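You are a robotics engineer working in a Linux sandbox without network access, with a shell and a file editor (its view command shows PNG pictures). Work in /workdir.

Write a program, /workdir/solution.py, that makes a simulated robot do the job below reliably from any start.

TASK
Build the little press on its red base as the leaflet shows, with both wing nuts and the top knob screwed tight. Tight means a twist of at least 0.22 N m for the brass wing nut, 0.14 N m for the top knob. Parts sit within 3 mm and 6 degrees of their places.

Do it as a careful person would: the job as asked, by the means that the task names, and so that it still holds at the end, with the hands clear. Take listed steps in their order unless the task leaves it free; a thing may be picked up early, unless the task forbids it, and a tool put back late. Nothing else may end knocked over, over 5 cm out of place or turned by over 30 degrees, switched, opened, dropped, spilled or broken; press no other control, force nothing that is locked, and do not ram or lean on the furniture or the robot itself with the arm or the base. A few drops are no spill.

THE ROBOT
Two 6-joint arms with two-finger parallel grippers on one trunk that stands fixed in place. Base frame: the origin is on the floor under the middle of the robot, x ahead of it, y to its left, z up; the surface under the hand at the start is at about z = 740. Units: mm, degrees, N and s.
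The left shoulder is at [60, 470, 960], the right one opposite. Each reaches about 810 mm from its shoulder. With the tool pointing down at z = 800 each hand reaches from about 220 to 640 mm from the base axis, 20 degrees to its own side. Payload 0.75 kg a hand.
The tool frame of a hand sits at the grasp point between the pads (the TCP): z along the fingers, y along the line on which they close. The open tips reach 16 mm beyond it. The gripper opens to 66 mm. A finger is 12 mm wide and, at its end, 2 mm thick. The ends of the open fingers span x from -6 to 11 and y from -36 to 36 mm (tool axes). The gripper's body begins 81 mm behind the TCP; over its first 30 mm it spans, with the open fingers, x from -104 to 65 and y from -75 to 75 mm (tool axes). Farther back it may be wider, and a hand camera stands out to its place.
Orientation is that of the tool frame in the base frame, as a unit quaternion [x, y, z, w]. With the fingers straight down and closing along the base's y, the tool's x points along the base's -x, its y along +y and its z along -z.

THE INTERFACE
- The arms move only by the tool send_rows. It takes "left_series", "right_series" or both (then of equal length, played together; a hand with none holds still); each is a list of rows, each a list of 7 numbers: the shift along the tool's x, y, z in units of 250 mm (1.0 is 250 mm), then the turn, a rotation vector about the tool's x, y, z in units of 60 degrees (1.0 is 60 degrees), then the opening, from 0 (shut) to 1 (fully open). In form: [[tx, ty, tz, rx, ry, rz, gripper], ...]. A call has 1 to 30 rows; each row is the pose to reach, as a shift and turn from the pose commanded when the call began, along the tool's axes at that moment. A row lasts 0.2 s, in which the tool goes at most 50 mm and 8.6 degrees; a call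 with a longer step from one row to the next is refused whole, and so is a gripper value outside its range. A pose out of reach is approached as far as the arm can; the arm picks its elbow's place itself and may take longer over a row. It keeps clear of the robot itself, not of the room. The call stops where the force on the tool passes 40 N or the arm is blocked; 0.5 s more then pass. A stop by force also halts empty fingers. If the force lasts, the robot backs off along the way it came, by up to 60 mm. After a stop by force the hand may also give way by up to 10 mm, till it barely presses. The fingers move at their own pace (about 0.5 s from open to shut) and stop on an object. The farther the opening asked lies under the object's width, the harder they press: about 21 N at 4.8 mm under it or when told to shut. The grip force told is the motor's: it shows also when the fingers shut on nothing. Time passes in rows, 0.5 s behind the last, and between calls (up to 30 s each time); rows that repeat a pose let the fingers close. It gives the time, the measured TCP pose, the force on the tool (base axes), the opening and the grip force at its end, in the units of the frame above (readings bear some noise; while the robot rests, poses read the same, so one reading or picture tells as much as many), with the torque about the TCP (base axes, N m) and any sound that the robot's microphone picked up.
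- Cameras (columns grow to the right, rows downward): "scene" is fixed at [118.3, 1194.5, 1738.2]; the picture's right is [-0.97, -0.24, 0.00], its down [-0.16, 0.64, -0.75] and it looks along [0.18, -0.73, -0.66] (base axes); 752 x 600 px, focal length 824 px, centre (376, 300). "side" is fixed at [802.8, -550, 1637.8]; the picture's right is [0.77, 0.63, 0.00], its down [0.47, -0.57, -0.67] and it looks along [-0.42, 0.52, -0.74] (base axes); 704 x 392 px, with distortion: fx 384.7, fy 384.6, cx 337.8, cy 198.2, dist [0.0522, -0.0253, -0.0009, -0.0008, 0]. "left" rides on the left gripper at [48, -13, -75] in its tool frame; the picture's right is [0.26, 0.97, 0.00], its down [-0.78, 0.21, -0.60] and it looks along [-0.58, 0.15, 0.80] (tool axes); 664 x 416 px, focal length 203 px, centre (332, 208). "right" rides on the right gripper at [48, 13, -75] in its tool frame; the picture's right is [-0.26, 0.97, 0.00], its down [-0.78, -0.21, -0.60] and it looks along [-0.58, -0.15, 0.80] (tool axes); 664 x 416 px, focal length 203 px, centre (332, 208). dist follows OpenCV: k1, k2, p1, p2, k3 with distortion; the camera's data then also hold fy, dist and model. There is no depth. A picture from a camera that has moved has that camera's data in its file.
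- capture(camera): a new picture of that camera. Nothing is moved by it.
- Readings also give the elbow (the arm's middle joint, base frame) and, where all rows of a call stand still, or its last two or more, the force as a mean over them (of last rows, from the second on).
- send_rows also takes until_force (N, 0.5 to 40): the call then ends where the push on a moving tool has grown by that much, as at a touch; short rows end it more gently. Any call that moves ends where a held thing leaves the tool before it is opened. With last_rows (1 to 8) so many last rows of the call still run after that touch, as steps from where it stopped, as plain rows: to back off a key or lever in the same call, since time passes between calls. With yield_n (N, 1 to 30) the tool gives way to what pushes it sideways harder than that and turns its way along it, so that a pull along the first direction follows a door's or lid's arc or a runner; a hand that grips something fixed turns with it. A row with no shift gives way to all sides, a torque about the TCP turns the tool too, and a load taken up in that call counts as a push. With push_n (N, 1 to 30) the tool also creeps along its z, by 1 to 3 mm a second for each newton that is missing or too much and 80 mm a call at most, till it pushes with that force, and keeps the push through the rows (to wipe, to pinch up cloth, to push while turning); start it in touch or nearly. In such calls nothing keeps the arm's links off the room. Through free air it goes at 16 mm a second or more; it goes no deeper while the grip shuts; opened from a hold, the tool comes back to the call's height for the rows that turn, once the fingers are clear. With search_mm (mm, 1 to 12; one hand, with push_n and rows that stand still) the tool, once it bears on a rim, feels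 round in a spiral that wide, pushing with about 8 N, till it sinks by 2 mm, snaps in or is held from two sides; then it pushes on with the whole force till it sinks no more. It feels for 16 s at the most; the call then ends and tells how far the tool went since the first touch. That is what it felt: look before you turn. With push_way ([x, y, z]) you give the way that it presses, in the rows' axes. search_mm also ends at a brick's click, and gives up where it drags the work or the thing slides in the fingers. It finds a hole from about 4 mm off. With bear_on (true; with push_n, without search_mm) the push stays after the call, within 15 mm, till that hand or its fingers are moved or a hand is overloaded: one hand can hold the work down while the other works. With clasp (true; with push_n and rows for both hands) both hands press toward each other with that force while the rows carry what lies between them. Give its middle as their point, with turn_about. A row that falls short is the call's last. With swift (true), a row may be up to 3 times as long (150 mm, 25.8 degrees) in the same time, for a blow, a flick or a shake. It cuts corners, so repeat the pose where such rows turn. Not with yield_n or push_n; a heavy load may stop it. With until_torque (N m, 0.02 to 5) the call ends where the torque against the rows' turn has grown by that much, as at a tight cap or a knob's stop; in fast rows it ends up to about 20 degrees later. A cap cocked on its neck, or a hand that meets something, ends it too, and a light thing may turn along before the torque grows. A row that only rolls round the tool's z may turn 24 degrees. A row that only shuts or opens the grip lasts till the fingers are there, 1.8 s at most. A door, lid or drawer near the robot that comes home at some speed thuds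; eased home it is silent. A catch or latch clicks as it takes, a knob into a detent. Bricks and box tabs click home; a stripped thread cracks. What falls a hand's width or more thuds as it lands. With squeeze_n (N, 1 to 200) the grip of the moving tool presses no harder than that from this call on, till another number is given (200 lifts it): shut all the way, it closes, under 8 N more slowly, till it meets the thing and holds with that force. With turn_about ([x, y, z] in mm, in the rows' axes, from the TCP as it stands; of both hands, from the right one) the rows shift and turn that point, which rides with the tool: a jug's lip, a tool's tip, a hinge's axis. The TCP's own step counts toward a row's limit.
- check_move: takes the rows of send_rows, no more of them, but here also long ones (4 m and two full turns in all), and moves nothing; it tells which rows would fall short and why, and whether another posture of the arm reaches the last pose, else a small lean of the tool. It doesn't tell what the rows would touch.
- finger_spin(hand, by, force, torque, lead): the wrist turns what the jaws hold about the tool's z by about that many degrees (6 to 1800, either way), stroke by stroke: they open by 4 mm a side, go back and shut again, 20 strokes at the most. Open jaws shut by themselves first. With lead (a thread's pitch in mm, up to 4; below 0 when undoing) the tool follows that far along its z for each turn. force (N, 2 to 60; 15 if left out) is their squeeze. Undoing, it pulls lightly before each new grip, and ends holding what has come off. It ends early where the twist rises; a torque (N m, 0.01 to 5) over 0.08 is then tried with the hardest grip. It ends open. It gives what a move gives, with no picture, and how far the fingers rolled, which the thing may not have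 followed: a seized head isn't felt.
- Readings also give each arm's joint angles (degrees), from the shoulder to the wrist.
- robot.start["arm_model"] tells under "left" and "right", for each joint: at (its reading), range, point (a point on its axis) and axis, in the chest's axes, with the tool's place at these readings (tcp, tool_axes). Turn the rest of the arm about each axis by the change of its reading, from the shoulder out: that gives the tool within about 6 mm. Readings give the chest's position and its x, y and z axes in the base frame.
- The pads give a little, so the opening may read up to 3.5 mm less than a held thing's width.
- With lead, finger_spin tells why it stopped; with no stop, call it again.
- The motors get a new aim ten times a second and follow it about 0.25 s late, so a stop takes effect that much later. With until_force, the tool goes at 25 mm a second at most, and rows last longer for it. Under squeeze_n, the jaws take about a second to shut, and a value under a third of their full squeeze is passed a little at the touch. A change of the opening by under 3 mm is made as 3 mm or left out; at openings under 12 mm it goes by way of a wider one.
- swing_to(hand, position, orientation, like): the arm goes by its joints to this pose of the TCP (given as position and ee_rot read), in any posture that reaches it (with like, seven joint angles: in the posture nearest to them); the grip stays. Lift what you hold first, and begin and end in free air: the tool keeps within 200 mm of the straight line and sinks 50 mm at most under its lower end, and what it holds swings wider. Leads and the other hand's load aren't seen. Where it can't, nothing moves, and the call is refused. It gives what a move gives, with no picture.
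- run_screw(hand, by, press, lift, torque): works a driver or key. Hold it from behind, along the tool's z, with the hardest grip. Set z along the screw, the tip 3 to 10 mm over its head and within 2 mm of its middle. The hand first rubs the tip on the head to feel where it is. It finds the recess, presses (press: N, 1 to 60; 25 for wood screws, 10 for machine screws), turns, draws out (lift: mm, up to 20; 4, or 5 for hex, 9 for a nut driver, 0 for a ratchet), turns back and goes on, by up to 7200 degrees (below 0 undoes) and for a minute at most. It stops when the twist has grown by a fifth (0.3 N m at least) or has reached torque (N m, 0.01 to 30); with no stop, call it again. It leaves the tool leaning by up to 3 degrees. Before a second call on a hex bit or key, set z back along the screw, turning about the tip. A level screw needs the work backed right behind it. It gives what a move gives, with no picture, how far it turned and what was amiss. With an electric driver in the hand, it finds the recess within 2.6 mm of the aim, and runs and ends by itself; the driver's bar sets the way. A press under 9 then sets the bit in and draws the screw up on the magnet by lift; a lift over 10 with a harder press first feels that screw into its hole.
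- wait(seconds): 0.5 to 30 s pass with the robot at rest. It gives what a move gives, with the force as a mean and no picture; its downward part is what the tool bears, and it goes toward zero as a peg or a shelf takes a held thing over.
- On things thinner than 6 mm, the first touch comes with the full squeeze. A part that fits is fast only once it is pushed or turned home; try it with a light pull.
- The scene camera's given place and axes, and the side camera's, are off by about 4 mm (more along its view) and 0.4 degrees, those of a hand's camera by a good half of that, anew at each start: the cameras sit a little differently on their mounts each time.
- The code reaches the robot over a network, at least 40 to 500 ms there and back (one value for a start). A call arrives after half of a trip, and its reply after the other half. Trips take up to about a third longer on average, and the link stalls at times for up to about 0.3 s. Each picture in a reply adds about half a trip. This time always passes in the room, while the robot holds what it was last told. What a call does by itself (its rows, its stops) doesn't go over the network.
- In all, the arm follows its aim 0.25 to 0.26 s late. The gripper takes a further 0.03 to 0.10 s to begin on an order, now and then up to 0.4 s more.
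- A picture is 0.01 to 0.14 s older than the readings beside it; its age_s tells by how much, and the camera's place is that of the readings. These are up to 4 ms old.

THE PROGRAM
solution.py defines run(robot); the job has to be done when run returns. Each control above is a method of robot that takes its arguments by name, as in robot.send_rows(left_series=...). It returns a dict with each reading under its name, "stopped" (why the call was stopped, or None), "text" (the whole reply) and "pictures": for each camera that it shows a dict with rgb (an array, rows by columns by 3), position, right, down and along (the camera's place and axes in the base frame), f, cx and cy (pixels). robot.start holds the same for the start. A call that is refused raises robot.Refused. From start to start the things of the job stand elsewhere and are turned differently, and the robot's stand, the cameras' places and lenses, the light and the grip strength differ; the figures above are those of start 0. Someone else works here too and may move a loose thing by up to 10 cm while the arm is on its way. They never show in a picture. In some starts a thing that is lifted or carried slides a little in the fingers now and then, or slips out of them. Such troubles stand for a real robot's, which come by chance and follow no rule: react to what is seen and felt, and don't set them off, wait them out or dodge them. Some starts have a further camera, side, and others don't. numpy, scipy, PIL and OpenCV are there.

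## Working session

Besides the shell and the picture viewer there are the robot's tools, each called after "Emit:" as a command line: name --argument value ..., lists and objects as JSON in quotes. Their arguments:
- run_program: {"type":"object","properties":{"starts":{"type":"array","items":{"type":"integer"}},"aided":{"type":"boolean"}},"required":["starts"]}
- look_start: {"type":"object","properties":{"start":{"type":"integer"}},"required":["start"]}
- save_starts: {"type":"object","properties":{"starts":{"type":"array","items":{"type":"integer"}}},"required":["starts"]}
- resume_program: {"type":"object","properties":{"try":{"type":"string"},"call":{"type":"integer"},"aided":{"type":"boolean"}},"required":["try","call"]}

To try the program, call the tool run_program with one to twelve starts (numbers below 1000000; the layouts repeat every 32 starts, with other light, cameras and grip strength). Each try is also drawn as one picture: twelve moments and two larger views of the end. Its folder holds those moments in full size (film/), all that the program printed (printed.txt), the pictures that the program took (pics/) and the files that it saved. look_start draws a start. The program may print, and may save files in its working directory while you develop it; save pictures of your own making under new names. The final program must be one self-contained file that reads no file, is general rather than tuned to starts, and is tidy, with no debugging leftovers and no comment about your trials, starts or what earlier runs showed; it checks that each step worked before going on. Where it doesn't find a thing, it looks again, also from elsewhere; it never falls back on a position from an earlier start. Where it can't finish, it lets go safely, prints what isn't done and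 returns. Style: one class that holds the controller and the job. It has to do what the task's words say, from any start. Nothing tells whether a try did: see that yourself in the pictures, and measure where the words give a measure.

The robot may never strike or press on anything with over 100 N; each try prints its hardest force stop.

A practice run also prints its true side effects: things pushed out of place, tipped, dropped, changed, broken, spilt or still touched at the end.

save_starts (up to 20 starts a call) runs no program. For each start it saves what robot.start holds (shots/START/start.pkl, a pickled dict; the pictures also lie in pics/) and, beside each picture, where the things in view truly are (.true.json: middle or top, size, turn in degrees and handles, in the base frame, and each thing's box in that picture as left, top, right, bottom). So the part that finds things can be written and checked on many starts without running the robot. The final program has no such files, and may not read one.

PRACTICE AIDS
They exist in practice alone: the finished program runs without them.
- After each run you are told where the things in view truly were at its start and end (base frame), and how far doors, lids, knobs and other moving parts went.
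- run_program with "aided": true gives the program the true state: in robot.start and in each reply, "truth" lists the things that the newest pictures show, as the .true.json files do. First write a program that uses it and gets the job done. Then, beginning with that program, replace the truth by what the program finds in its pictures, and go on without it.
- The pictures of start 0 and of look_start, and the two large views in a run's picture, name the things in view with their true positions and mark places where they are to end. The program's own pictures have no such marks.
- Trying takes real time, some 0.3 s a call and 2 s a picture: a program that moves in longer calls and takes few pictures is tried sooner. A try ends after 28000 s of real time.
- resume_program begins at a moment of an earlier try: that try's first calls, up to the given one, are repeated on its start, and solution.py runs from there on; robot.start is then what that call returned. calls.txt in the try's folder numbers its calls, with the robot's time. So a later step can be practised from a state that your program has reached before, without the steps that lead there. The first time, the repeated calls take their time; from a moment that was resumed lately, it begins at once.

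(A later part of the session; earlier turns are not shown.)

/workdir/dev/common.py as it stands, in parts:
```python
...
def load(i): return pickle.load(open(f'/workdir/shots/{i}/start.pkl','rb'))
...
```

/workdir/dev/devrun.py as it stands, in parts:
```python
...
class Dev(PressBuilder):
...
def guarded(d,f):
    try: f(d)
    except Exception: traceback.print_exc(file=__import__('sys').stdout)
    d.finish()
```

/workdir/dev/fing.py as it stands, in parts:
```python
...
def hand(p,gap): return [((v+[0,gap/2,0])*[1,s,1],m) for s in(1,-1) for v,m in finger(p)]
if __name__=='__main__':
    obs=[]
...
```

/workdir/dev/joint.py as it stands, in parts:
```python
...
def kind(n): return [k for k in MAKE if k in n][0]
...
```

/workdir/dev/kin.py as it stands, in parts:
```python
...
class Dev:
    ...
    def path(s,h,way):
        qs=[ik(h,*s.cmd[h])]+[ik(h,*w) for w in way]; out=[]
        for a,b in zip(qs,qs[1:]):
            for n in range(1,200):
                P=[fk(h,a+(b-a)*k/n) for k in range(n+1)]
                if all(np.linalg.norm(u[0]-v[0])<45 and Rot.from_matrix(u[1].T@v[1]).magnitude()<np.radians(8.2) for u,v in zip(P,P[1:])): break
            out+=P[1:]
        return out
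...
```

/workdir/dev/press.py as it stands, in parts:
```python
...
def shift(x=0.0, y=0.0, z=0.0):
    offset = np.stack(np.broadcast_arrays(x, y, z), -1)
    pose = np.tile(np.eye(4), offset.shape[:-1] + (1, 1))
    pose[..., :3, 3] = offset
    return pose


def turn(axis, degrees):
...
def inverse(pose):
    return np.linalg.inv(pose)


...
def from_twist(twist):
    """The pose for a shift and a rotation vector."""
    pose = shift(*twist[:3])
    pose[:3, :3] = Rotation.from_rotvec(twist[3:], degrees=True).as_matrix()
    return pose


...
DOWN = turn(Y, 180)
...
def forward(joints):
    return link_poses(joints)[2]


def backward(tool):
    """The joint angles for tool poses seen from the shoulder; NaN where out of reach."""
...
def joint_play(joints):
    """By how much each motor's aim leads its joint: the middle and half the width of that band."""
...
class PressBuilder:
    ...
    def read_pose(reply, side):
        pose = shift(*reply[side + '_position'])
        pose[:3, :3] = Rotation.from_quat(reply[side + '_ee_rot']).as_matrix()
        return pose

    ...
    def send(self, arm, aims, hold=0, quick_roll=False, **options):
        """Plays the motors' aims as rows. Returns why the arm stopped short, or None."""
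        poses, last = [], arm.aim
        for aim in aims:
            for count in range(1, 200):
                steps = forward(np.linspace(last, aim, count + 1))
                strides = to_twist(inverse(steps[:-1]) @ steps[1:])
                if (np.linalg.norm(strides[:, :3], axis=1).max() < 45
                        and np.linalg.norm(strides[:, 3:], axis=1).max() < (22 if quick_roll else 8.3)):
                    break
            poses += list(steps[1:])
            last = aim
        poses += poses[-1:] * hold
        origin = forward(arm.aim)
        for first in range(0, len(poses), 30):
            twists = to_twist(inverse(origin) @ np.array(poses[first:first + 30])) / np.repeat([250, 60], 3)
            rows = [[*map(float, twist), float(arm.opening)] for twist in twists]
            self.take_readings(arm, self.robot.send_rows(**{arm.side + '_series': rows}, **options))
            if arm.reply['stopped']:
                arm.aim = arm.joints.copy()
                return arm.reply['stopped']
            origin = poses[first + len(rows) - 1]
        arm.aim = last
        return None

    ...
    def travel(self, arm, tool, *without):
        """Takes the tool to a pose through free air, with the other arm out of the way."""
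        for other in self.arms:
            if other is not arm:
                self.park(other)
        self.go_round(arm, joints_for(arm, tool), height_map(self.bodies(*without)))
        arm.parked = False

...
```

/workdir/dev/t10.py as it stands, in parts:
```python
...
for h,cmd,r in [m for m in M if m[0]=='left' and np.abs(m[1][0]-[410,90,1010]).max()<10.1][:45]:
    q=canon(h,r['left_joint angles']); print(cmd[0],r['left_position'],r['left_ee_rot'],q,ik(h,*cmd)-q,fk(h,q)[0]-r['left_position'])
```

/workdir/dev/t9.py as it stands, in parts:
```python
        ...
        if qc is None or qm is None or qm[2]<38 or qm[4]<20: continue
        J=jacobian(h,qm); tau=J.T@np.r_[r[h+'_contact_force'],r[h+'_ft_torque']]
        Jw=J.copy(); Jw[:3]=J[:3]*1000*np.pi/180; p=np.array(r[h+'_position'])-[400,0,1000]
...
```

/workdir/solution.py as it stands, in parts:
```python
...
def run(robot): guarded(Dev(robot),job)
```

Emit:
run_program --starts '[0]' --aided true

```text
start 0: the program ran to its end; ended at 133 s after 91 calls; force stops 0; side effects: none; picture: runs/007_start0/film.png
truly, at the start (base frame, mm): drain plate middle [471.0, 288.0, 753.0], turned -15.0 degrees; stave panel middle [270.0, 28.0, 780.0], turned -128.0 degrees; stave panel middle [517.0, 142.0, 780.0], turned -66.0 degrees; stave panel middle [296.0, 545.0, 780.0], turned 10.0 degrees; stave panel middle [285.0, 105.0, 780.0], turned -111.0 degrees; stave panel middle [258.0, 379.0, 780.0], turned 150.0 degrees; press hoop middle [361.0, -326.0, 748.0], turned -128.0 degrees; press beam middle [602.0, -274.0, 797.0], turned -86.0 degrees; hand wheel middle [476.0, -106.0, 746.0], turned 157.0 degrees; brass wing nut middle [377.0, -133.0, 749.0], turned 135.0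 degrees; brass wing nut middle [549.0, 5.0, 749.0], turned -129.0 degrees; top knob middle [515.0, -244.0, 751.0], turned 50.0 degrees
truly, at the end (base frame, mm): drain plate middle [410.0, 50.0, 767.0], turned -2.0 degrees; stave panel middle [270.0, 28.0, 780.0], turned -128.0 degrees; stave panel middle [517.0, 142.0, 780.0], turned -66.0 degrees; stave panel middle [296.0, 545.0, 780.0], turned 10.0 degrees; stave panel middle [285.0, 105.0, 780.0], turned -111.0 degrees; stave panel middle [258.0, 379.0, 780.0], turned 150.0 degrees; press hoop middle [361.0, -326.0, 748.0], turned -128.0 degrees; press beam middle [602.0, -274.0, 797.0], turned -86.0 degrees; hand wheel middle [476.0, -106.0, 746.0], turned 157.0 degrees; brass wing nut middle [377.0, -133.0, 749.0], turned 135.0 degrees; brass wing nut middle [549.0, 5.0, 749.0], turned -129.0 degrees; top knob middle [515.0, -244.0, 751.0], turned 50.0 degrees; leaflet middle [762.0, 95.0, 873.0], turned -96.0 degrees
1.4] [-0.6  0.1 -0.6] [-0.1 -0.4  0.6] [-0.55  0.24  0.06]
[1.3 0.4 1.1] [-0.6  0.  -0.5] [ 0.3 -0.5 -0.6] [-0.19  0.21  0.29]
[ 0.2 -0.9  0.2] [-0.1  0.5 -0.6] [0.1 1.3 1.3] [ 0.14 -0.13 -0.19]
[ 0.5 -0.7 -0.6] [ 0.  -0.6 -0.8] [-0.5  0.5  0.2] [ 0.03 -0.02  0.04]
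[0.4 0.6 1.5] [ 0.2 -0.5 -1.6] [-0.2  0.3  0.7] [-0.1  -0.34  0.14]
59 106s   fit plate q0.64 w197 [472.4 293.5 741.5 yaw -13.1 tilt 0.4] moved [-0.1  5.7  1.5 -0.2 -0.3  1.9] true [471 288 753] y-15 t0 z[740 767]
60 107s   settle 1 [-1.42 -0.46 -0.43  0.08  0.39  0.51]
61 107s   fit plate q0.66 w170 [472.6 293.4 741.5 yaw -12.3 tilt 0.5] moved [ 0.2 -0.   0.  -0.1 -0.1  0.8] true [471 288 753] y-15 t0 z[740 767]
63 109s   settle 2 [ 0.1   0.37  0.7  -0.34 -0.05 -0.18]
64 110s   gap 0 -> 15.2 force 20.9
65 111s   settle 1 [0.26 0.02 0.86 0.57 0.26 0.11]
66 111s   fit plate q0.73 w143 [472.8 294.3 756.0 yaw -13.4 tilt 0.2] moved [ 0.7 -0.2  0.   0.3 -0.3 -0.9] true [472 289 768] y-15 t1 z[754 782]
66 111s CHECKPOINT plate
68 116s   fit plate q0.88 w142 [412.6 55.2 787.2 yaw 0.7 tilt 0.5] moved [-0.1  0.   0.7  0.1  0.1  0.8] true [413  50 799] y-2 t0 z[785 813]
68 116s   base left q0.56 w276 pred [ 0.  -0.6 -0.6 -0.1 -0.4  0. ] post [ 0.2 -0.4 -0.3 -0.1 -0.3  0. ] True
72 120s   settle 4 [ 3.15  0.5   1.5  -0.23  0.49  0.17]
73 120s   fit plate q0.88 w143 [408.9 58.7 762.5 yaw 0.1 tilt 0.6] moved [ 0.   0.  -0.1  0.2  0.2  0.3] true [409  53 774] y-3 t1 z[760 789]
73 120s   base left q0.52 w292 pred [ 0.3 -0.3 -0.5  0.2 -0.4  0.1] post [ 0.2 -0.2 -0.3  0.2 -0.3  0.1] True
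77 123s   settle 4 [ 2.46 -0.75  1.1  -0.16  0.63 -0.01]
78 123s   fit plate q0.87 w142 [407.2 58.3 762.1 yaw 0.0 tilt 0.7] moved [-0.   0.  -0.1 -0.1 -0.1  0.1] true [408  53 773] y-3 t1 z[759 788]
2 [ 1.3 -1.7 -0.6] [-10.4, 13.0, 1.9]
4 [ 0.8 -1.4 -3.1] [3.6, -3.5, 1.0]
6 [ 0.5 -0.6 -4.7] [-8.9, 10.7, 4.6]
8 [ 0.4 -0.6 -4.9] [-2.0, 2.2, 6.8]
10 [ 0.6 -0.7 -5.5] [-3.2, 4.6, 10.2]
12 [ 0.6 -0.7 -5.5] [-6.0, 6.5, 12.9]
14 [ 0.5 -1.3 -6.2] [-6.0, 7.6, 14.1]
16 [ 0.8 -1.9 -7.2] [-3.6, 4.5, 13.1]
18 [ 1.5 -2.8 -8.9] [-3.3, 2.6, 14.5]
88 130s   fit plate q0.87 w119 [410.7 54.1 758.7 yaw -0.1 tilt 4.4] moved [-0.6  1.4  3.2 -2.8 -2.3 -0. ] true [411  49 770] y-2 t4 z[753 788]
89 132s   gap 30 -> 30.3 force 0.2
90 133s   settle 1 [-4.77  0.24 -2.17 -0.01 -0.47 -0.07]
91 133s   fit plate q0.69 w155 [409.7 55.7 757.5 yaw -0.1 tilt 3.4] moved [-1.1  1.6 -1.   1.2  0.2 -0. ] true [410  50 767] y-2 t0 z[754 781]
91 133s CHECKPOINT plate_in
```

```bash
cd /workdir; head -32 runs/007_start0/printed.txt; cd dev; python3 show.py 007_start0 59 61 66 68 73 78 88 91 full cols=3 size=660
```

```text
4 8s base [410.14  55.24] 0.6036156549797501
4 8s 12 parts
6 16s   base right q0.70 w351 pred [ 10.8 -14.    0.6  -2.   -1.3   1.2] post [ 0. -0.  0. -0. -0.  0.] True
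8 22s   base right q0.66 w399 pred [ 0.6  3.   1.4  0.2 -0.5  0.2] post [ 0.   0.4  0.  -0.1 -0.1 -0. ] True
10 26s   base right q0.60 w361 pred [-1.2  0.6 -2.1 -0.1 -0.  -0.1] post [-0.   0.2 -0.3  0.  -0.  -0.1] True
12 32s   base right q0.69 w359 pred [ 0.3 -0.5  0.4 -0.2 -0.4 -0. ] post [ 0.1 -0.4  0.4 -0.2 -0.3  0. ] True
14 37s   base right q0.63 w385 pred [-0.7  0.2 -0.2 -0.1  0.2  0.1] post [-0.3  0.2 -0.2 -0.   0.1  0.1] True
14 37s [-0.28  0.38 -0.5   2.5  -0.81  1.33 -2.44 -0.74  0.96 -0.2  -0.39 -0.    0.18  0.16  0.02]
17 47s   base left q0.71 w361 pred [11.8  4.7  1.3  2.3 -1.6 -1.9] post [0.  0.  0.  0.1 0.  0. ] True
19 54s   base left q0.80 w336 pred [ 0.2  1.2 -1.   0.9 -0.7 -0.3] post [-0.2  0.1 -0.2  0.2 -0.1 -0.1] True
22 64s   base left q0.76 w367 pred [-0.1  0.8  0.8  0.7  0.   0.1] post [-0.2  0.6  0.5  0.5  0.   0.1] True
24 70s   base left q0.70 w380 pred [ 0.8  1.9 -0.7 -0.  -0.4  0.3] post [ 0.   0.1 -0.2 -0.1 -0.1  0. ] True
26 74s   base left q0.78 w368 pred [ 0.3  0.7 -0.2  0.3 -0.5  0. ] post [ 0.2  0.3 -0.1  0.2 -0.4  0. ] True
26 74s [ 0.74  0.03 -0.21 -3.36 -0.49 -1.24 -0.86  9.78 -1.9  -0.17 -0.18  0.   -0.12 -0.06 -0.01]
26 74s CHECKPOINT cal
[-0.  -0.4 -0.9] [ 0.9 -1.1 -0. ] [-0.8  0.3 -0.2] [0.15 0.1  0.06]
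[-0.4  0.6  0.7] [0.5 0.1 0.6] [-0.1  0.8  0.2] [ 0.03  0.1  -0.06]
[1.1 0.1 0.4] [-0.7 -0.3 -2.2] [-0.3 -0.1  1.6] [ 0.14  0.08 -0.09]
[ 0.8 -0.4 -0. ] [-0.4  0.5 -1.3] [-0.1  0.4  1.1] [-0.22  0.01 -0.31]
[ 0.3  0.  -0.5] [-0.8 -0.7 -0.2] [0.5 0.6 1. ] [-0.22  0.11  0.12]
[-0.5 -0.7 -1.4] [-0.6  0.1 -0.6] [-0.1 -0.4  0.6] [-0.55  0.24  0.06]
[1.3 0.4 1.1] [-0.6  0.  -0.5] [ 0.3 -0.5 -0.6] [-0.19  0.21  0.29]
[ 0.2 -0.9  0.2] [-0.1  0.5 -0.6] [0.1 1.3 1.3] [ 0.14 -0.13 -0.19]
[ 0.5 -0.7 -0.6] [ 0.  -0.6 -0.8] [-0.5  0.5  0.2] [ 0.03 -0.02  0.04]
[0.4 0.6 1.5] [ 0.2 -0.5 -1.6] [-0.2  0.3  0.7] [-0.1  -0.34  0.14]
59 106s   fit plate q0.64 w197 [472.4 293.5 741.5 yaw -13.1 tilt 0.4] moved [-0.1  5.7  1.5 -0.2 -0.3  1.9] true [471 288 753] y-15 t0 z[740 767]
60 107s   settle 1 [-1.42 -0.46 -0.43  0.08  0.39  0.51]
61 107s   fit plate q0.66 w170 [472.6 293.4 741.5 yaw -12.3 tilt 0.5] moved [ 0.2 -0.   0.  -0.1 -0.1  0.8] true [471 288 753] y-15 t0 z[740 767]
63 109s   settle 2 [ 0.1   0.37  0.7  -0.34 -0.05 -0.18]
64 110s   gap 0 -> 15.2 force 20.9
65 111s   settle 1 [0.26 0.02 0.86 0.57 0.26 0.11]
66 111s   fit plate q0.73 w143 [472.8 294.3 756.0 yaw -13.4 tilt 0.2] moved [ 0.7 -0.2  0.   0.3 -0.3 -0.9] true [472 289 768] y-15 t1 z[754 782]
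```

View /workdir/view/a.png

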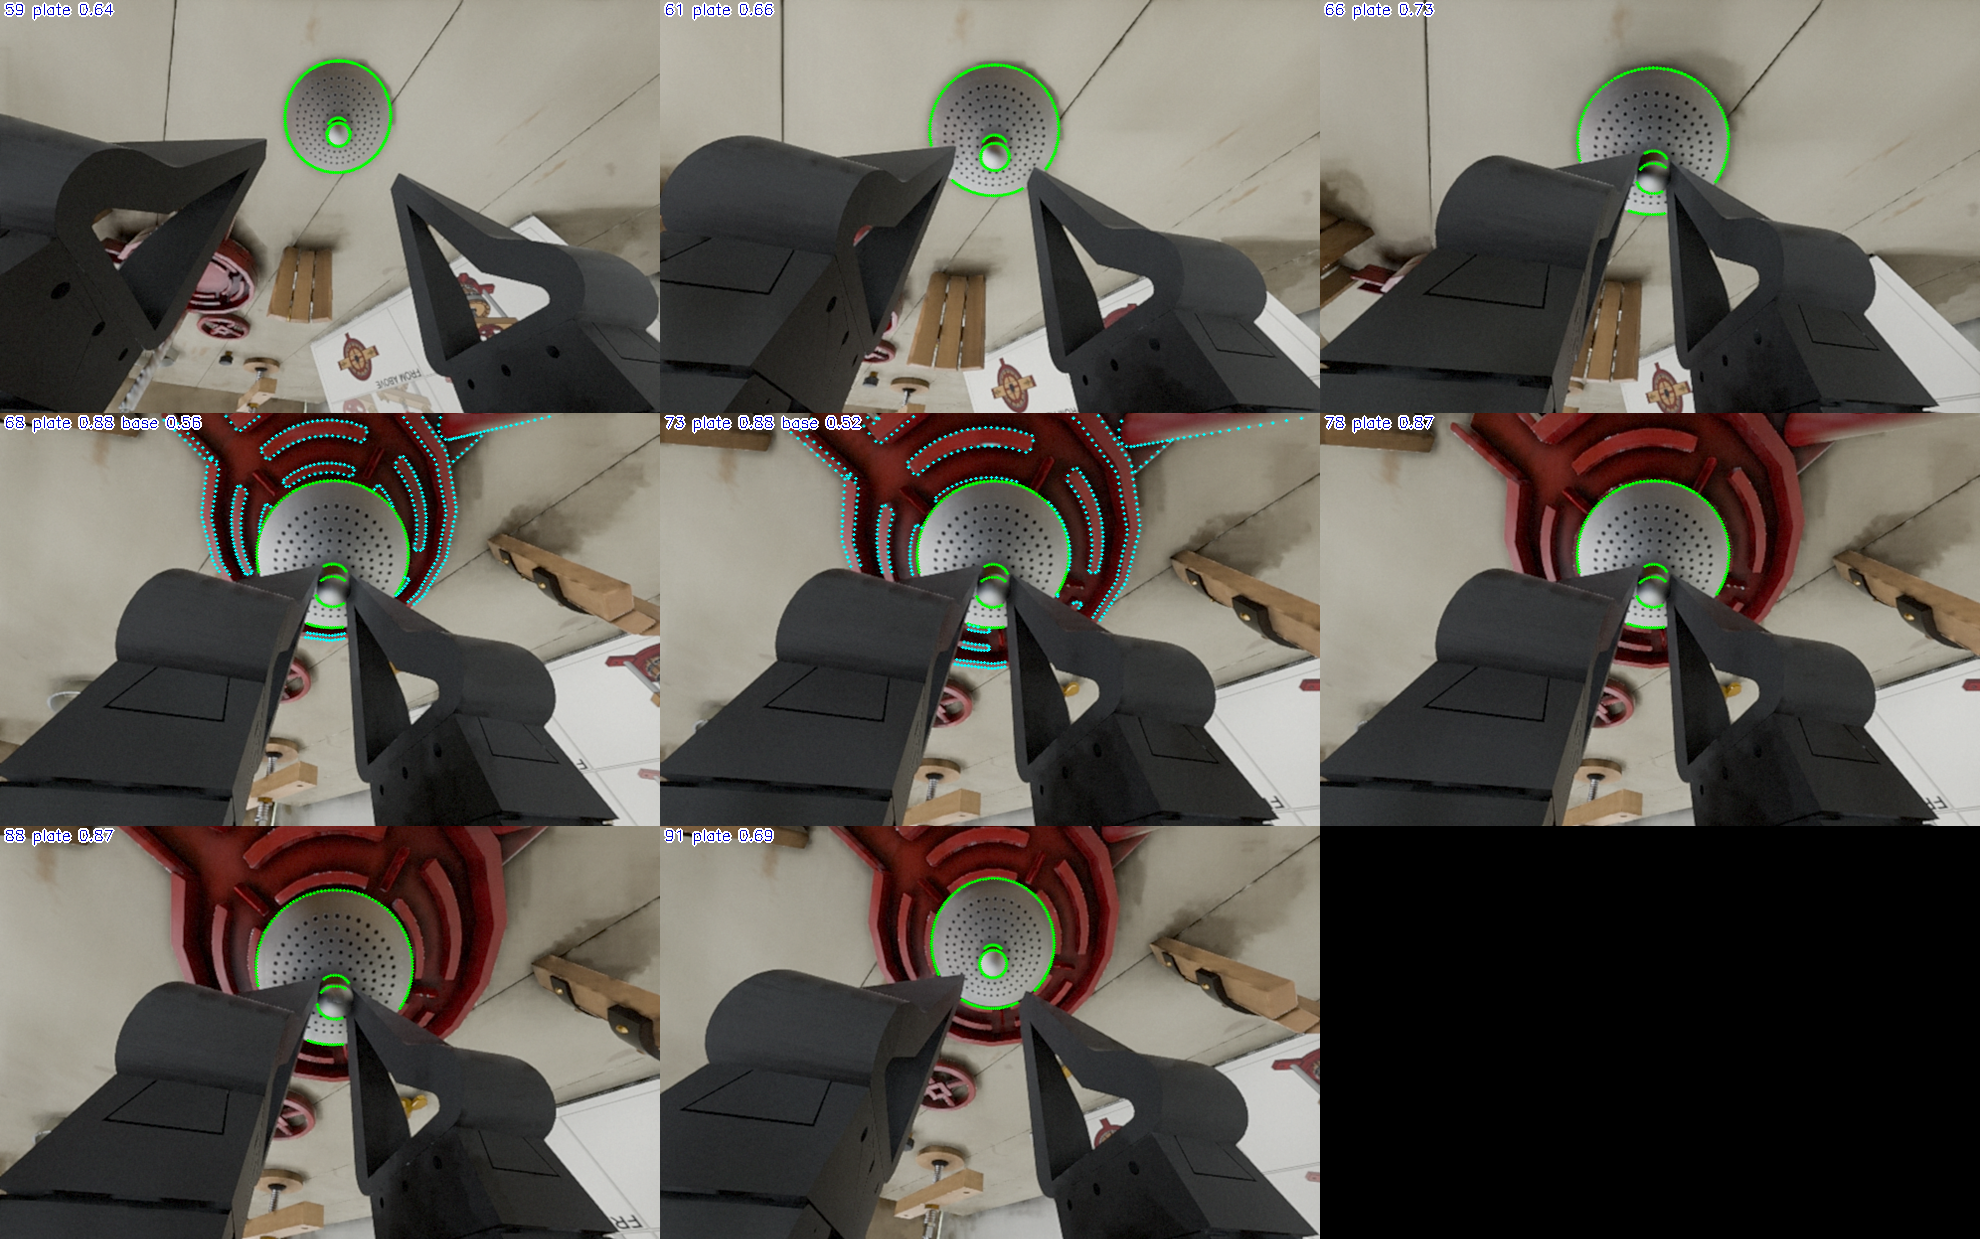

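```bash
cd /workdir/dev; cat > jl.py <<'E'
from dbg import *
import sys
def replay(run,side):
    C=pickle.load(open(f'/workdir/runs/{run}/calls.pkl','rb')); st=load(int(run.split('start')[1])%32)
    sh=shift(60,470*(1 if side=='left' else -1),960)
    cmd=shift(*np.array(st[side+'_position'])+[0,0,9])@DOWN; out=[]
    for n,name,kw,r in C:
        if name=='send_rows' and side+'_series' in kw:
            row=kw[side+'_series'][-1]; cmd=cmd@from_twist(np.array(row[:6])*np.repeat([250,60],3))
            q=backward(inverse(sh)@PressBuilder.read_pose(r,side)); q7=np.array(r[side+'_joint angles'])
            out.append((n,backward(inverse(sh)@cmd),q,len(kw[side+'_series']),r[side+'_contact_force'],q7))
    return out
if __name__=='__main__':
    O=replay(sys.argv[1],sys.argv[2]); lo,hi=map(int,sys.argv[3:5])
    for a,b in zip(O,O[1:]):
        if lo<=b[0]<=hi: print(b[0],b[3],'daim',b[1]-a[1],'dq',b[2]-a[2],'lag',b[1]-b[2])
    print([o[2] for o in O if o[0]<=hi][-1],joint_play([o[2] for o in O if o[0]<=hi][-1]))
E
python3 jl.py 007_start0 left 28 45; python3 jl.py 007_start0 left 66 88
```

```text
28 1 daim [ 0.02 -1.46 -1.2  -0.62  0.75  0.79] dq [-0.06 -0.04 -0.33 -0.26  0.47  0.53] lag [ 0.22 -2.02 -1.25 -0.39  0.89  0.53]
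29 1 daim [ 0.06 -0.03  1.23 -0.07 -0.75  0.03] dq [-0.01 -0.23  0.54 -0.29 -0.69  0.07] lag [ 0.29 -1.82 -0.57 -0.16  0.83  0.49]
30 1 daim [ 0.07  1.66 -1.33  0.51  0.93 -0.28] dq [ 0.25  0.26 -0.46  0.03  0.5   0.26] lag [ 0.11 -0.43 -1.43  0.32  1.26 -0.06]
31 1 daim [-0.5   0.03  1.09  0.19 -0.59 -0.36] dq [-0.23  0.28 -0.16  0.38  0.18 -0.14] lag [-0.15 -0.68 -0.18  0.12  0.49 -0.28]
32 1 daim [-0.01 -1.66  0.18 -0.47 -0.25 -0.23] dq [-0.03 -0.28  0.41 -0.21 -0.43 -0.31] lag [-0.13 -2.05 -0.42 -0.14  0.67 -0.2 ]
33 1 daim [ 0.28  1.49 -1.19  0.02  0.66  0.33] dq [ 0.15  0.03 -0.13 -0.08  0.18  0.19] lag [-0.   -0.59 -1.49 -0.04  1.15 -0.06]
34 1 daim [ 0.24  0.12  1.11  0.38 -0.78  0.27] dq [ 0.17 -0.12  0.56  0.08 -0.7   0.11] lag [ 0.07 -0.35 -0.94  0.26  1.07  0.11]
35 1 daim [ 0.07  0.29 -1.53  0.02  0.93  0.16] dq [ 0.06  0.35 -1.09  0.11  1.13  0.07] lag [ 0.09 -0.41 -1.39  0.16  0.87  0.2 ]
36 1 daim [ 0.01 -1.54  1.6  -0.38 -1.2   0.09] dq [ 0.1   0.06  0.68 -0.27 -0.96  0.16] lag [ 0.   -2.01 -0.47  0.06  0.63  0.14]
37 1 daim [-0.9  -0.48  0.23  0.45  0.79 -0.85] dq [-0.9  -0.68  0.53  0.49 -0.02 -0.52] lag [ 0.   -1.81 -0.77  0.01  1.44 -0.19]
38 1 daim [ 0.52  1.62 -1.28 -0.6   0.29 -0.11] dq [ 0.43  0.09 -0.42 -0.51  0.52 -0.03] lag [ 0.09 -0.28 -1.63 -0.07  1.21 -0.28]
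39 1 daim [-0.43  0.08  1.15  0.47 -0.72 -0.06] dq [-0.2   0.25  0.12  0.37 -0.22 -0.47] lag [-0.14 -0.45 -0.6   0.03  0.71  0.14]
40 1 daim [-0.04 -1.7   0.59 -0.46 -0.47  0.57] dq [-0.02 -0.42  0.72 -0.27 -0.53  0.41] lag [-0.16 -1.73 -0.73 -0.15  0.77  0.3 ]
41 1 daim [-0.03  1.56 -1.08  0.38  0.54 -0.31] dq [ 0.01  0.35 -0.5   0.01  0.3   0.13] lag [-0.19 -0.53 -1.31  0.22  1.01 -0.14]
42 1 daim [-0.03 -1.66  1.39  0.09 -0.75 -0.2 ] dq [-0.06 -0.14  0.48  0.2  -0.19 -0.15] lag [-0.16 -2.05 -0.39  0.1   0.45 -0.19]
43 1 daim [ 0.44  1.62 -1.79 -0.39  0.88  0.34] dq [ 0.34 -0.08 -0.66 -0.52  0.04  0.45] lag [-0.06 -0.35 -1.52  0.23  1.28 -0.3 ]
44 1 daim [-0.42  0.27 -0.13  0.68  0.35 -0.57] dq [-0.24  0.16 -0.08  0.73  0.2  -0.52] lag [-0.24 -0.24 -1.57  0.19  1.43 -0.35]
45 1 daim [ 0.34  0.1  -0.04 -0.59  0.14  0.4 ] dq [-0.08  0.57 -0.65 -0.03  0.82 -0.05] lag [ 0.19 -0.71 -0.96 -0.38  0.74  0.09]
[-40.46  21.86  91.33   3.68  68.28 -38.54] (array([-0.  , -0.99, -0.44,  0.04,  0.01, -0.  ]), array([0.13, 0.73, 0.5 , 0.14, 0.25, 0.12]))
67 15 daim [-26.07  16.91 -36.33   0.59  20.2  -39.42] dq [-25.96  15.01 -35.69   0.62  20.22 -39.62] lag [-0.01 -0.69 -1.58  0.12  0.76 -0.11]
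69 1 daim [-0.37  1.75  2.36 -0.58 -2.8   0.7 ] dq [-0.12  1.86  1.37 -0.37 -2.79  0.66] lag [-0.27 -0.8  -0.59 -0.09  0.75 -0.07]
70 1 daim [ 0.28 -1.91 -0.06 -0.02 -0.09  0.1 ] dq [-0.07 -0.07  0.17  0.07  0.06 -0.1 ] lag [ 0.08 -2.64 -0.82 -0.18  0.61  0.13]
71 1 daim [ 0.09 -0.03 -1.2  -0.1  -0.17  0.2 ] dq [ 0.07 -0.01 -1.11 -0.27 -0.2   0.2 ] lag [ 0.1  -2.66 -0.9  -0.    0.64  0.13]
72 1 daim [ 0.02 -0.08  2.07  0.46 -0.01  0.01] dq [ 0.   -0.22  1.64  0.51 -0.03  0.04] lag [ 0.12 -2.52 -0.47 -0.06  0.66  0.1 ]
74 1 daim [-0.37  1.91 -1.46 -0.34 -0.29 -0.02] dq [-0.17  0.23 -0.78 -0.16 -0.36 -0.04] lag [-0.08 -0.85 -1.15 -0.24  0.72  0.13]
75 1 daim [ 0.4  -2.06  1.49 -0.08 -0.03  0.18] dq [ 0.25 -0.36  1.02 -0.45  0.14  0.5 ] lag [ 0.07 -2.55 -0.68  0.14  0.55 -0.18]
76 1 daim [-0.36  1.91 -1.48  0.65 -0.21 -0.54] dq [-0.17 -0.09 -0.64  0.66 -0.61 -0.56] lag [-0.12 -0.55 -1.52  0.12  0.95 -0.16]
77 1 daim [ 0.32  0.14  1.26 -0.57  0.87  0.47] dq [-0.08  0.22  0.33 -0.01  0.8  -0.01] lag [ 0.27 -0.63 -0.59 -0.44  1.02  0.32]
79 1 daim [ 0.06  0.41 -1.81 -0.07 -0.79  0.12] dq [ 0.16  0.39 -0.88 -0.37 -0.25  0.39] lag [ 0.18 -0.61 -1.51 -0.14  0.49  0.04]
80 1 daim [-0.02 -0.01  1.11  0.28 -0.25 -0.23] dq [-0.04  0.03  0.45  0.05 -0.59 -0.09] lag [ 0.21 -0.65 -0.85  0.08  0.83 -0.1 ]
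81 1 daim [ 0.01  0.35  0.06 -0.   -0.24  0.24] dq [ 0.    0.08  0.18  0.08 -0.11  0.12] lag [ 0.22 -0.38 -0.97  0.    0.7   0.02]
82 1 daim [-0.    0.18  0.05 -0.28 -0.23 -0.24] dq [ 0.05  0.04 -0.05 -0.16  0.08 -0.04] lag [ 0.17 -0.24 -0.87 -0.12  0.4  -0.18]
83 1 daim [-0.26  0.18  0.05  0.28 -0.23  0.01] dq [ 0.01  0.11 -0.08  0.   -0.02 -0.09] lag [-0.1  -0.16 -0.74  0.16  0.19 -0.08]
84 1 daim [-0.    0.18  0.04 -0.   -0.23  0.24] dq [ 0.  -0.   0.  -0.  -0.   0.1] lag [-0.1   0.02 -0.7   0.16 -0.04  0.06]
85 1 daim [-0.    0.19  0.04 -0.   -0.23 -0.24] dq [-0.02  0.04  0.07 -0.07 -0.25  0.09] lag [-0.08  0.17 -0.73  0.23 -0.01 -0.28]
86 1 daim [-0.    0.19  0.04 -0.   -0.23  0.  ] dq [-0.    0.13 -0.05 -0.07 -0.22  0.01] lag [-0.08  0.23 -0.64  0.3  -0.02 -0.29]
87 1 daim [-0.    0.19  0.03 -0.   -0.22  0.  ] dq [-0.04  0.16  0.03  0.14 -0.52 -0.05] lag [-0.04  0.26 -0.63  0.16  0.28 -0.23]
[-51.28  52.42  59.82   3.23  67.26  11.14] (array([-0.  , -1.32, -0.45,  0.03, -0.  , -0.  ]), array([0.13, 0.92, 0.51, 0.14, 0.25, 0.12]))
```

```bash
cd /workdir/dev; cat > t18.py <<'E'
from jl import *
O=replay('007_start0','left'); S=np.array([-1,1,1,-1,1,-1])
D=np.array([o[2]-o[5][[0,1,3,4,5,6]]*S for o in O]); print(D.mean(0),D.std(0)); print(D[20:32])
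for a,b in zip(O,O[1:]):
    if 28<=b[0]<=58 or b[0]>68: print(b[0],b[3],'daim',b[1]-a[1],'dq',((b[5]-a[5])[[0,1,3,4,5,6]]*S).round(1),'lag',b[1]-b[5][[0,1,3,4,5,6]]*S)
C=pickle.load(open(f'/workdir/runs/007_start0/calls.pkl','rb')); print(C[70][3]['text'])
E
python3 t18.py
```

```text
[-0.   -0.11  0.11  0.   -0.02 -0.04] [0.03 0.05 0.08 0.07 0.08 0.08]
[[-0.02 -0.11  0.05 -0.02  0.   -0.1 ]
 [-0.02 -0.15  0.05 -0.    0.01  0.03]
 [ 0.02 -0.09  0.03  0.09  0.02 -0.02]
 [ 0.06 -0.17  0.16 -0.03 -0.04  0.03]
 [ 0.02 -0.11  0.08 -0.1  -0.04  0.  ]
 [-0.06 -0.14  0.03  0.08 -0.02 -0.14]
 [-0.02 -0.12  0.1  -0.08 -0.03  0.13]
 [-0.02 -0.05  0.1   0.03 -0.01 -0.14]
 [-0.01 -0.11  0.09  0.1  -0.07 -0.15]
 [-0.01 -0.1   0.03 -0.03  0.01  0.04]
 [ 0.02 -0.05  0.03  0.05  0.06  0.03]
 [-0.02 -0.03 -0.    0.06  0.06 -0.13]]
28 1 daim [ 0.02 -1.46 -1.2  -0.62  0.75  0.79] dq [-0.1  0.  -0.4 -0.3  0.6  0.4] lag [ 0.22 -2.12 -1.12 -0.33  0.83  0.55]
29 1 daim [ 0.06 -0.03  1.23 -0.07 -0.75  0.03] dq [-0.  -0.2  0.6 -0.2 -0.7  0.1] lag [ 0.28 -1.94 -0.49 -0.2   0.78  0.48]
30 1 daim [ 0.07  1.66 -1.33  0.51  0.93 -0.28] dq [ 0.3  0.2 -0.4 -0.   0.4  0.2] lag [ 0.06 -0.49 -1.41  0.31  1.31 -0.01]
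31 1 daim [-0.5   0.03  1.09  0.19 -0.59 -0.36] dq [-0.3  0.3 -0.3  0.3  0.3 -0. ] lag [-0.14 -0.76 -0.02  0.2   0.42 -0.37]
32 1 daim [-0.01 -1.66  0.18 -0.47 -0.25 -0.23] dq [-0.  -0.3  0.5 -0.1 -0.5 -0.4] lag [-0.15 -2.12 -0.35 -0.17  0.67 -0.21]
33 1 daim [ 0.28  1.49 -1.19  0.02  0.66  0.33] dq [ 0.1  0.  -0.1 -0.1  0.1  0.2] lag [ 0.04 -0.63 -1.44 -0.06  1.23 -0.08]
34 1 daim [ 0.24  0.12  1.11  0.38 -0.78  0.27] dq [ 0.2  0.   0.4 -0.  -0.5  0.1] lag [ 0.08 -0.51 -0.73  0.32  0.95  0.1 ]
35 1 daim [ 0.07  0.29 -1.53  0.02  0.93  0.16] dq [ 0.1  0.3 -1.  -0.   1.1  0.2] lag [ 0.05 -0.52 -1.26  0.34  0.78  0.06]
36 1 daim [ 0.01 -1.54  1.6  -0.38 -1.2   0.09] dq [ 0.1  0.   0.7 -0.2 -1.   0.1] lag [-0.04 -2.06 -0.36  0.17  0.58  0.05]
37 1 daim [-0.9  -0.48  0.23  0.45  0.79 -0.85] dq [-0.9 -0.6  0.5  0.6  0.  -0.5] lag [-0.04 -1.94 -0.64  0.02  1.37 -0.3 ]
38 1 daim [ 0.52  1.62 -1.28 -0.6   0.29 -0.11] dq [ 0.4  0.1 -0.4 -0.5  0.5 -0.1] lag [ 0.08 -0.42 -1.52 -0.08  1.16 -0.31]
39 1 daim [-0.43  0.08  1.15  0.47 -0.72 -0.06] dq [-0.2  0.2  0.2  0.3 -0.2 -0.4] lag [-0.15 -0.54 -0.57  0.09  0.64  0.03]
40 1 daim [-0.04 -1.7   0.59 -0.46 -0.47  0.57] dq [-0.  -0.4  0.7 -0.2 -0.6  0.4] lag [-0.18 -1.84 -0.68 -0.17  0.77  0.2 ]
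41 1 daim [-0.03  1.56 -1.08  0.38  0.54 -0.31] dq [-0.   0.4 -0.5 -0.   0.3 -0. ] lag [-0.21 -0.68 -1.26  0.21  1.01 -0.11]
42 1 daim [-0.03 -1.66  1.39  0.09 -0.75 -0.2 ] dq [-0.1 -0.2  0.5  0.1 -0.2 -0.1] lag [-0.14 -2.14 -0.37  0.2   0.46 -0.21]
43 1 daim [ 0.44  1.62 -1.79 -0.39  0.88  0.34] dq [ 0.3  0.  -0.8 -0.4  0.1  0.4] lag [-0.   -0.52 -1.36  0.21  1.24 -0.28]
44 1 daim [-0.42  0.27 -0.13  0.68  0.35 -0.57] dq [-0.2  0.1  0.   0.8  0.2 -0.5] lag [-0.22 -0.36 -1.49  0.09  1.39 -0.35]
45 1 daim [ 0.34  0.1  -0.04 -0.59  0.14  0.4 ] dq [-0.   0.6 -0.6 -0.2  0.8  0.1] lag [ 0.13 -0.86 -0.93 -0.3   0.72 -0.05]
46 1 daim [ 0.55 -1.96  1.62 -0.29 -1.14  0.6 ] dq [ 0.6 -0.8  1.2 -0.5 -1.2  0.7] lag [ 0.08 -2.01 -0.51 -0.09  0.78 -0.15]
47 1 daim [-0.35  1.7  -1.63  0.63  1.05 -0.59] dq [-0.1  0.1 -0.6  0.4  0.4 -0.7] lag [-0.18 -0.41 -1.54  0.14  1.43 -0.04]
48 1 daim [ 0.01  0.09 -0.03 -0.42  0.14  0.83] dq [-0.1  0.3 -0.4 -0.2  0.7  0.8] lag [-0.07 -0.62 -1.18 -0.08  0.87 -0.01]
49 1 daim [-0.05  0.27 -0.46 -0.02 -0.61 -0.57] dq [-0.1  0.3 -0.4 -0.  -0.3 -0.7] lag [-0.02 -0.65 -1.23 -0.1   0.56  0.12]
50 1 daim [ 0.31 -1.46 -0.04  0.4   0.64  0.43] dq [-0.  -0.1 -0.1  0.2  0.3  0.4] lag [ 0.29 -2.01 -1.17  0.09  0.91  0.15]
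51 1 daim [ 0.02  0.    1.13 -0.45 -0.73 -0.46] dq [ 0.2 -0.2  0.7 -0.2 -0.8 -0.1] lag [ 0.11 -1.81 -0.74 -0.16  0.97 -0.21]
52 1 daim [-0.34  1.53 -1.05  0.31  0.66  0.36] dq [-0.2  0.2 -0.3 -0.   0.4 -0.2] lag [-0.02 -0.48 -1.5   0.15  1.23  0.35]
53 1 daim [ 0.38 -1.5   1.2  -0.   -0.78  0.18] dq [0.1 0.  0.  0.1 0.  0.6] lag [ 0.25 -1.97 -0.3   0.05  0.44 -0.07]
54 1 daim [ 0.02 -0.05  0.24  0.09 -0.24 -0.65] dq [ 0.1  0.   0.2 -0.  -0.3 -0.2] lag [ 0.17 -2.02 -0.26  0.14  0.5  -0.52]
55 1 daim [-0.67 -0.38  0.28  0.    0.65 -0.44] dq [-0.4 -0.3  0.4  0.1  0.1 -0.6] lag [-0.09 -2.11 -0.38  0.04  1.06 -0.36]
56 1 daim [ 0.32 -0.07 -1.2  -0.46  0.13  0.44] dq [ 0.1 -0.2 -0.3 -0.5  0.3 -0. ] lag [ 0.13 -1.97 -1.29  0.08  0.88  0.08]
57 1 daim [-0.4   1.55  1.17  0.75 -0.71  0.08] dq [-0.2  0.   0.4  0.8 -0.6 -0. ] lag [-0.07 -0.43 -0.52  0.03  0.77  0.16]
58 15 daim [14.57  8.85  0.18 -0.47 -8.86 89.21] dq [14.5  8.9  0.5 -0.5 -9.2 89.4] lag [-0.   -0.48 -0.84  0.06  1.11 -0.03]
69 1 daim [-0.37  1.75  2.36 -0.58 -2.8   0.7 ] dq [-0.1  1.8  1.5 -0.4 -2.9  0.7] lag [-0.29 -0.85 -0.56 -0.11  0.81 -0.08]
70 1 daim [ 0.28 -1.91 -0.06 -0.02 -0.09  0.1 ] dq [-0.1  0.   0.  -0.   0.1 -0. ] lag [ 0.09 -2.76 -0.62 -0.13  0.62  0.02]
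71 1 daim [ 0.09 -0.03 -1.2  -0.1  -0.17  0.2 ] dq [ 0.1  0.  -1.2 -0.2  0.   0.2] lag [ 0.08 -2.79 -0.61 -0.03  0.45  0.02]
72 1 daim [ 0.02 -0.08  2.07  0.46 -0.01  0.01] dq [-0.  -0.2  1.8  0.4 -0.2 -0. ] lag [ 0.1  -2.68 -0.35  0.03  0.65  0.03]
74 1 daim [-0.37  1.91 -1.46 -0.34 -0.29 -0.02] dq [-0.2  0.3 -0.9 -0.1 -0.2 -0. ] lag [-0.07 -1.07 -0.9  -0.21  0.55  0.01]
75 1 daim [ 0.4  -2.06  1.49 -0.08 -0.03  0.18] dq [ 0.2 -0.5  1.2 -0.4  0.   0.4] lag [ 0.13 -2.63 -0.61  0.11  0.52 -0.21]
76 1 daim [-0.36  1.91 -1.48  0.65 -0.21 -0.54] dq [-0.1  0.  -0.8  0.6 -0.5 -0.5] lag [-0.13 -0.71 -1.29  0.16  0.81 -0.25]
77 1 daim [ 0.32  0.14  1.26 -0.57  0.87  0.47] dq [-0.   0.2  0.4 -0.1  0.7  0.1] lag [ 0.19 -0.78 -0.43 -0.31  0.98  0.12]
79 1 daim [ 0.06  0.41 -1.81 -0.07 -0.79  0.12] dq [-0.   0.4 -0.9 -0.2 -0.3  0.2] lag [ 0.25 -0.77 -1.34 -0.18  0.49  0.04]
80 1 daim [-0.02 -0.01  1.11  0.28 -0.25 -0.23] dq [-0.   0.   0.5 -0.  -0.6 -0. ] lag [ 0.23 -0.78 -0.73  0.1   0.84 -0.19]
81 1 daim [ 0.01  0.35  0.06 -0.   -0.24  0.24] dq [-0.   0.1  0.   0.1  0.  -0. ] lag [ 0.25 -0.53 -0.67 -0.    0.6   0.05]
82 1 daim [-0.    0.18  0.05 -0.28 -0.23 -0.24] dq [ 0.1  0.1  0.  -0.2  0.  -0. ] lag [ 0.15 -0.45 -0.62 -0.08  0.37 -0.2 ]
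83 1 daim [-0.26  0.18  0.05  0.28 -0.23  0.01] dq [-0.   0.   0.1 -0.   0.  -0. ] lag [-0.11 -0.27 -0.67  0.2   0.14 -0.19]
84 1 daim [-0.    0.18  0.04 -0.   -0.23  0.24] dq [-0.   0.   0.  -0.   0.   0.1] lag [-0.11 -0.08 -0.63  0.2  -0.09 -0.05]
85 1 daim [-0.    0.19  0.04 -0.   -0.23 -0.24] dq [-0.   0.1  0.  -0.  -0.2  0.1] lag [-0.11  0.   -0.59  0.2  -0.11 -0.39]
86 1 daim [-0.    0.19  0.04 -0.   -0.23  0.  ] dq [-0.   0.1  0.  -0.  -0.3 -0.1] lag [-0.11  0.09 -0.55  0.2  -0.04 -0.29]
87 1 daim [-0.    0.19  0.03 -0.   -0.22  0.  ] dq [-0.1  0.1  0.  -0.  -0.5 -0. ] lag [-0.01  0.18 -0.51  0.19  0.24 -0.29]
89 2 daim [0. 0. 0. 0. 0. 0.] dq [-0.   1.1  0.   0.4 -0.2 -0.3] lag [-0.01 -0.92 -0.51 -0.21  0.44  0.01]
90 3 daim [-0.02 -5.11 -3.4   0.15  6.29 -0.02] dq [-0.  -3.5 -2.8 -0.1  5.8  0.1] lag [-0.03 -2.53 -1.11  0.04  0.93 -0.11]
time_s: 118.8
left_position: [416.0, 42.9, 795.4]
left_ee_rot: [0.523, 0.852, 0.022, 0.013]
left_contact_force: [0.2, -0.9, -8.5]
left_ft_torque: [-0.16, -0.27, -0.04]
left_finger_gap: 15.2
left_grasp_force: 20.7
left_joint angles: [51.2, 51.8, 0.0, 58.3, -3.1, 69.4, -10.9]
left_elbow: [230.9, 257.0, 1099.1]
right_position: [244.0, -566.9, 1079.1]
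right_ee_rot: [0.244, 0.97, -0.002, -0.003]
right_contact_force: [1.0, -0.8, -0.1]
right_ft_torque: [-0.03, -0.01, 0.01]
right_finger_gap: 65.9
right_grasp_force: 0.0
right_joint angles: [-27.5, -28.3, 0.0, 113.2, -0.3, 95.4, 0.7]
right_elbow: [-20.1, -428.1, 1251.9]
left joints allow a turn about the tool's z of: [160.0, -180.0]
chest position: [0.2, 0.1, 959.9]
chest axes: [[1.0, 0.0, 0.0], [0.0, 1.0, 0.0], [0.0, 0.0, 1.0]]
```

```bash
cd /workdir; cat > solution.py <<'E'
import sys; sys.path.insert(0,'/workdir/dev')
from devrun import *
def job(d):
    a=d.arms[0]; rng=np.random.default_rng(0)
    T=shift(411,55,930)@turn(Z,-60)@DOWN; T=shift(440,90,-95)@shift(z=930)@turn(Z,-60)@DOWN
    T=shift(470,150,840)@turn(Z,-60)@DOWN; d.parts=[p for p in d.parts if p.kind.name!='stave']; d.travel(a,shift(450,60,930)@turn(Z,-60)@turn(Y,-10)@DOWN)
    aim0=a.aim.copy(); mid,half=joint_play(a.joints); print(a.joints,half)
    J=np.array([(forward(a.joints+np.eye(6)[k]*.1)@shift(*FINGERTIP))[:3,3]-(forward(a.joints)@shift(*FINGERTIP))[:3,3] for k in range(6)])*10; print(J)
    up=backward(shift(z=10)@forward(aim0))-aim0; print(up)
    sg=np.array([1,-1,-1,1,1,1]); R=sg*(2*half+np.array([.6,.8,1,1,1.2,1.2]))
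    types={'vert':[up*1.5,0*up],'ret2':[R,0*R],'ret2hold':[R,R,0*R],'ret4':[R,R,R*.66,R*.33,0*R],'ret2x':[2*R,2*R,0*R],
      'dither':[sg*half*k+sg*.3*k for k in (1.5,-1.35,1.2,-1.05,.9,-.75,.6,-.45,.3,0)],
      'dither2':[sg*half*k+sg*.3*k for k in (1.5,1.5,-1.3,-1.3,1.1,1.1,-.9,-.9,.7,.7,-.5,-.5,0)],
      'slow':[R,R]+[R*k for k in np.linspace(.9,0,10)]}
    for name,seq in types.items():
        L=[]
        for k in range(9):
            g=aim0+rng.normal(0,.15,6)
            d.send(a,[g+x for x in seq]); L.append(g-a.joints)
        L=np.array(L)[1:]; print(name,'mean',L.mean(0),'std',L.std(0),'tip std',(L@J).std(0),flush=True)
def run(robot): guarded(Dev(robot,'007_start0/ck_cal'),job)
E
```

```text
(no output)
```

Emit:
resume_program --try "007_start0" --call 26 --aided true

```text
start 0: the program ran to its end; ended at 217 s after 73 calls; force stops 0; side effects: none; picture: runs/008_start0/film.png
truly, at the start (base frame, mm): drain plate middle [471.0, 288.0, 753.0], turned -15.0 degrees; stave panel middle [270.0, 28.0, 780.0], turned -128.0 degrees; stave panel middle [517.0, 142.0, 780.0], turned -66.0 degrees; stave panel middle [296.0, 545.0, 780.0], turned 10.0 degrees; stave panel middle [285.0, 105.0, 780.0], turned -111.0 degrees; stave panel middle [258.0, 379.0, 780.0], turned 150.0 degrees; press hoop middle [361.0, -326.0, 748.0], turned -128.0 degrees; press beam middle [602.0, -274.0, 797.0], turned -86.0 degrees; hand wheel middle [476.0, -106.0, 746.0], turned 157.0 degrees; brass wing nut middle [377.0, -133.0, 749.0], turned 135.0 degrees; brass wing nut middle [549.0, 5.0, 749.0], turned -129.0 degrees; top knob middle [515.0, -244.0, 751.0], turned 50.0 degrees
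truly, at the end (base frame, mm): drain plate middle [471.0, 288.0, 753.0], turned -15.0 degrees; stave panel middle [270.0, 28.0, 780.0], turned -128.0 degrees; stave panel middle [517.0, 142.0, 780.0], turned -66.0 degrees; stave panel middle [296.0, 545.0, 780.0], turned 10.0 degrees; stave panel middle [285.0, 105.0, 780.0], turned -111.0 degrees; stave panel middle [258.0, 379.0, 780.0], turned 150.0 degrees; press hoop middle [361.0, -326.0, 748.0], turned -128.0 degrees; press beam middle [602.0, -274.0, 797.0], turned -86.0 degrees; hand wheel middle [476.0, -106.0, 746.0], turned 157.0 degrees; brass wing nut middle [377.0, -133.0, 749.0], turned 135.0 degrees; brass wing nut middle [549.0, 5.0, 749.0], turned -129.0 degrees; top knob middle [515.0, -244.0, 751.0], turned 50.0 degrees; leaflet middle [762.0, 95.0, 873.0], turned -96.0 degrees
[-46.81  40.51  53.95   0.92  76.73  15.64] [0.13 0.89 0.55 0.13 0.26 0.12]
[[ 7.19  6.86  0.  ]
 [-0.58  0.62 -9.93]
 [-2.84  3.02 -5.73]
 [ 2.69  2.52  0.08]
 [-2.55  2.73 -0.51]
 [ 0.06  0.03  0.  ]]
[ 0.   -0.07 -1.79 -0.01  1.86  0.04]
vert mean [ 0.08 -1.89  0.24 -0.07 -0.31  0.27] std [0.12 0.16 0.35 0.15 0.3  0.11] tip std [0.66 0.97 1.95]
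ret2 mean [ 0.01 -0.38 -0.21 -0.32 -0.05  0.16] std [0.16 0.23 0.4  0.17 0.17 0.2 ] tip std [1.13 1.16 1.25]
ret2hold mean [ 0.14 -0.41  0.06 -0.27 -0.15  0.29] std [0.14 0.27 0.58 0.12 0.38 0.2 ] tip std [0.87 1.12 1.13]
ret4 mean [ 0.11 -0.16 -0.44 -0.25  0.03  0.25] std [0.06 0.13 0.32 0.11 0.22 0.16] tip std [0.65 0.73 0.66]
ret2x mean [ 0.15 -0.39  0.19 -0.3  -0.35  0.36] std [0.12 0.51 0.78 0.13 0.45 0.2 ] tip std [1.32 1.15 1.32]
dither mean [ 0.2  -1.16 -0.5  -0.21  0.01  0.42] std [0.06 0.21 0.2  0.1  0.17 0.13] tip std [0.69 0.54 2.09]
dither2 mean [ 0.13 -1.32 -0.35 -0.03 -0.05  0.32] std [0.09 0.28 0.53 0.08 0.28 0.1 ] tip std [1.12 0.76 2.33]
slow mean [ 0.01 -0.36 -0.25 -0.23 -0.01  0.24] std [0.04 0.24 0.24 0.17 0.24 0.14] tip std [0.65 0.48 1.48]
```

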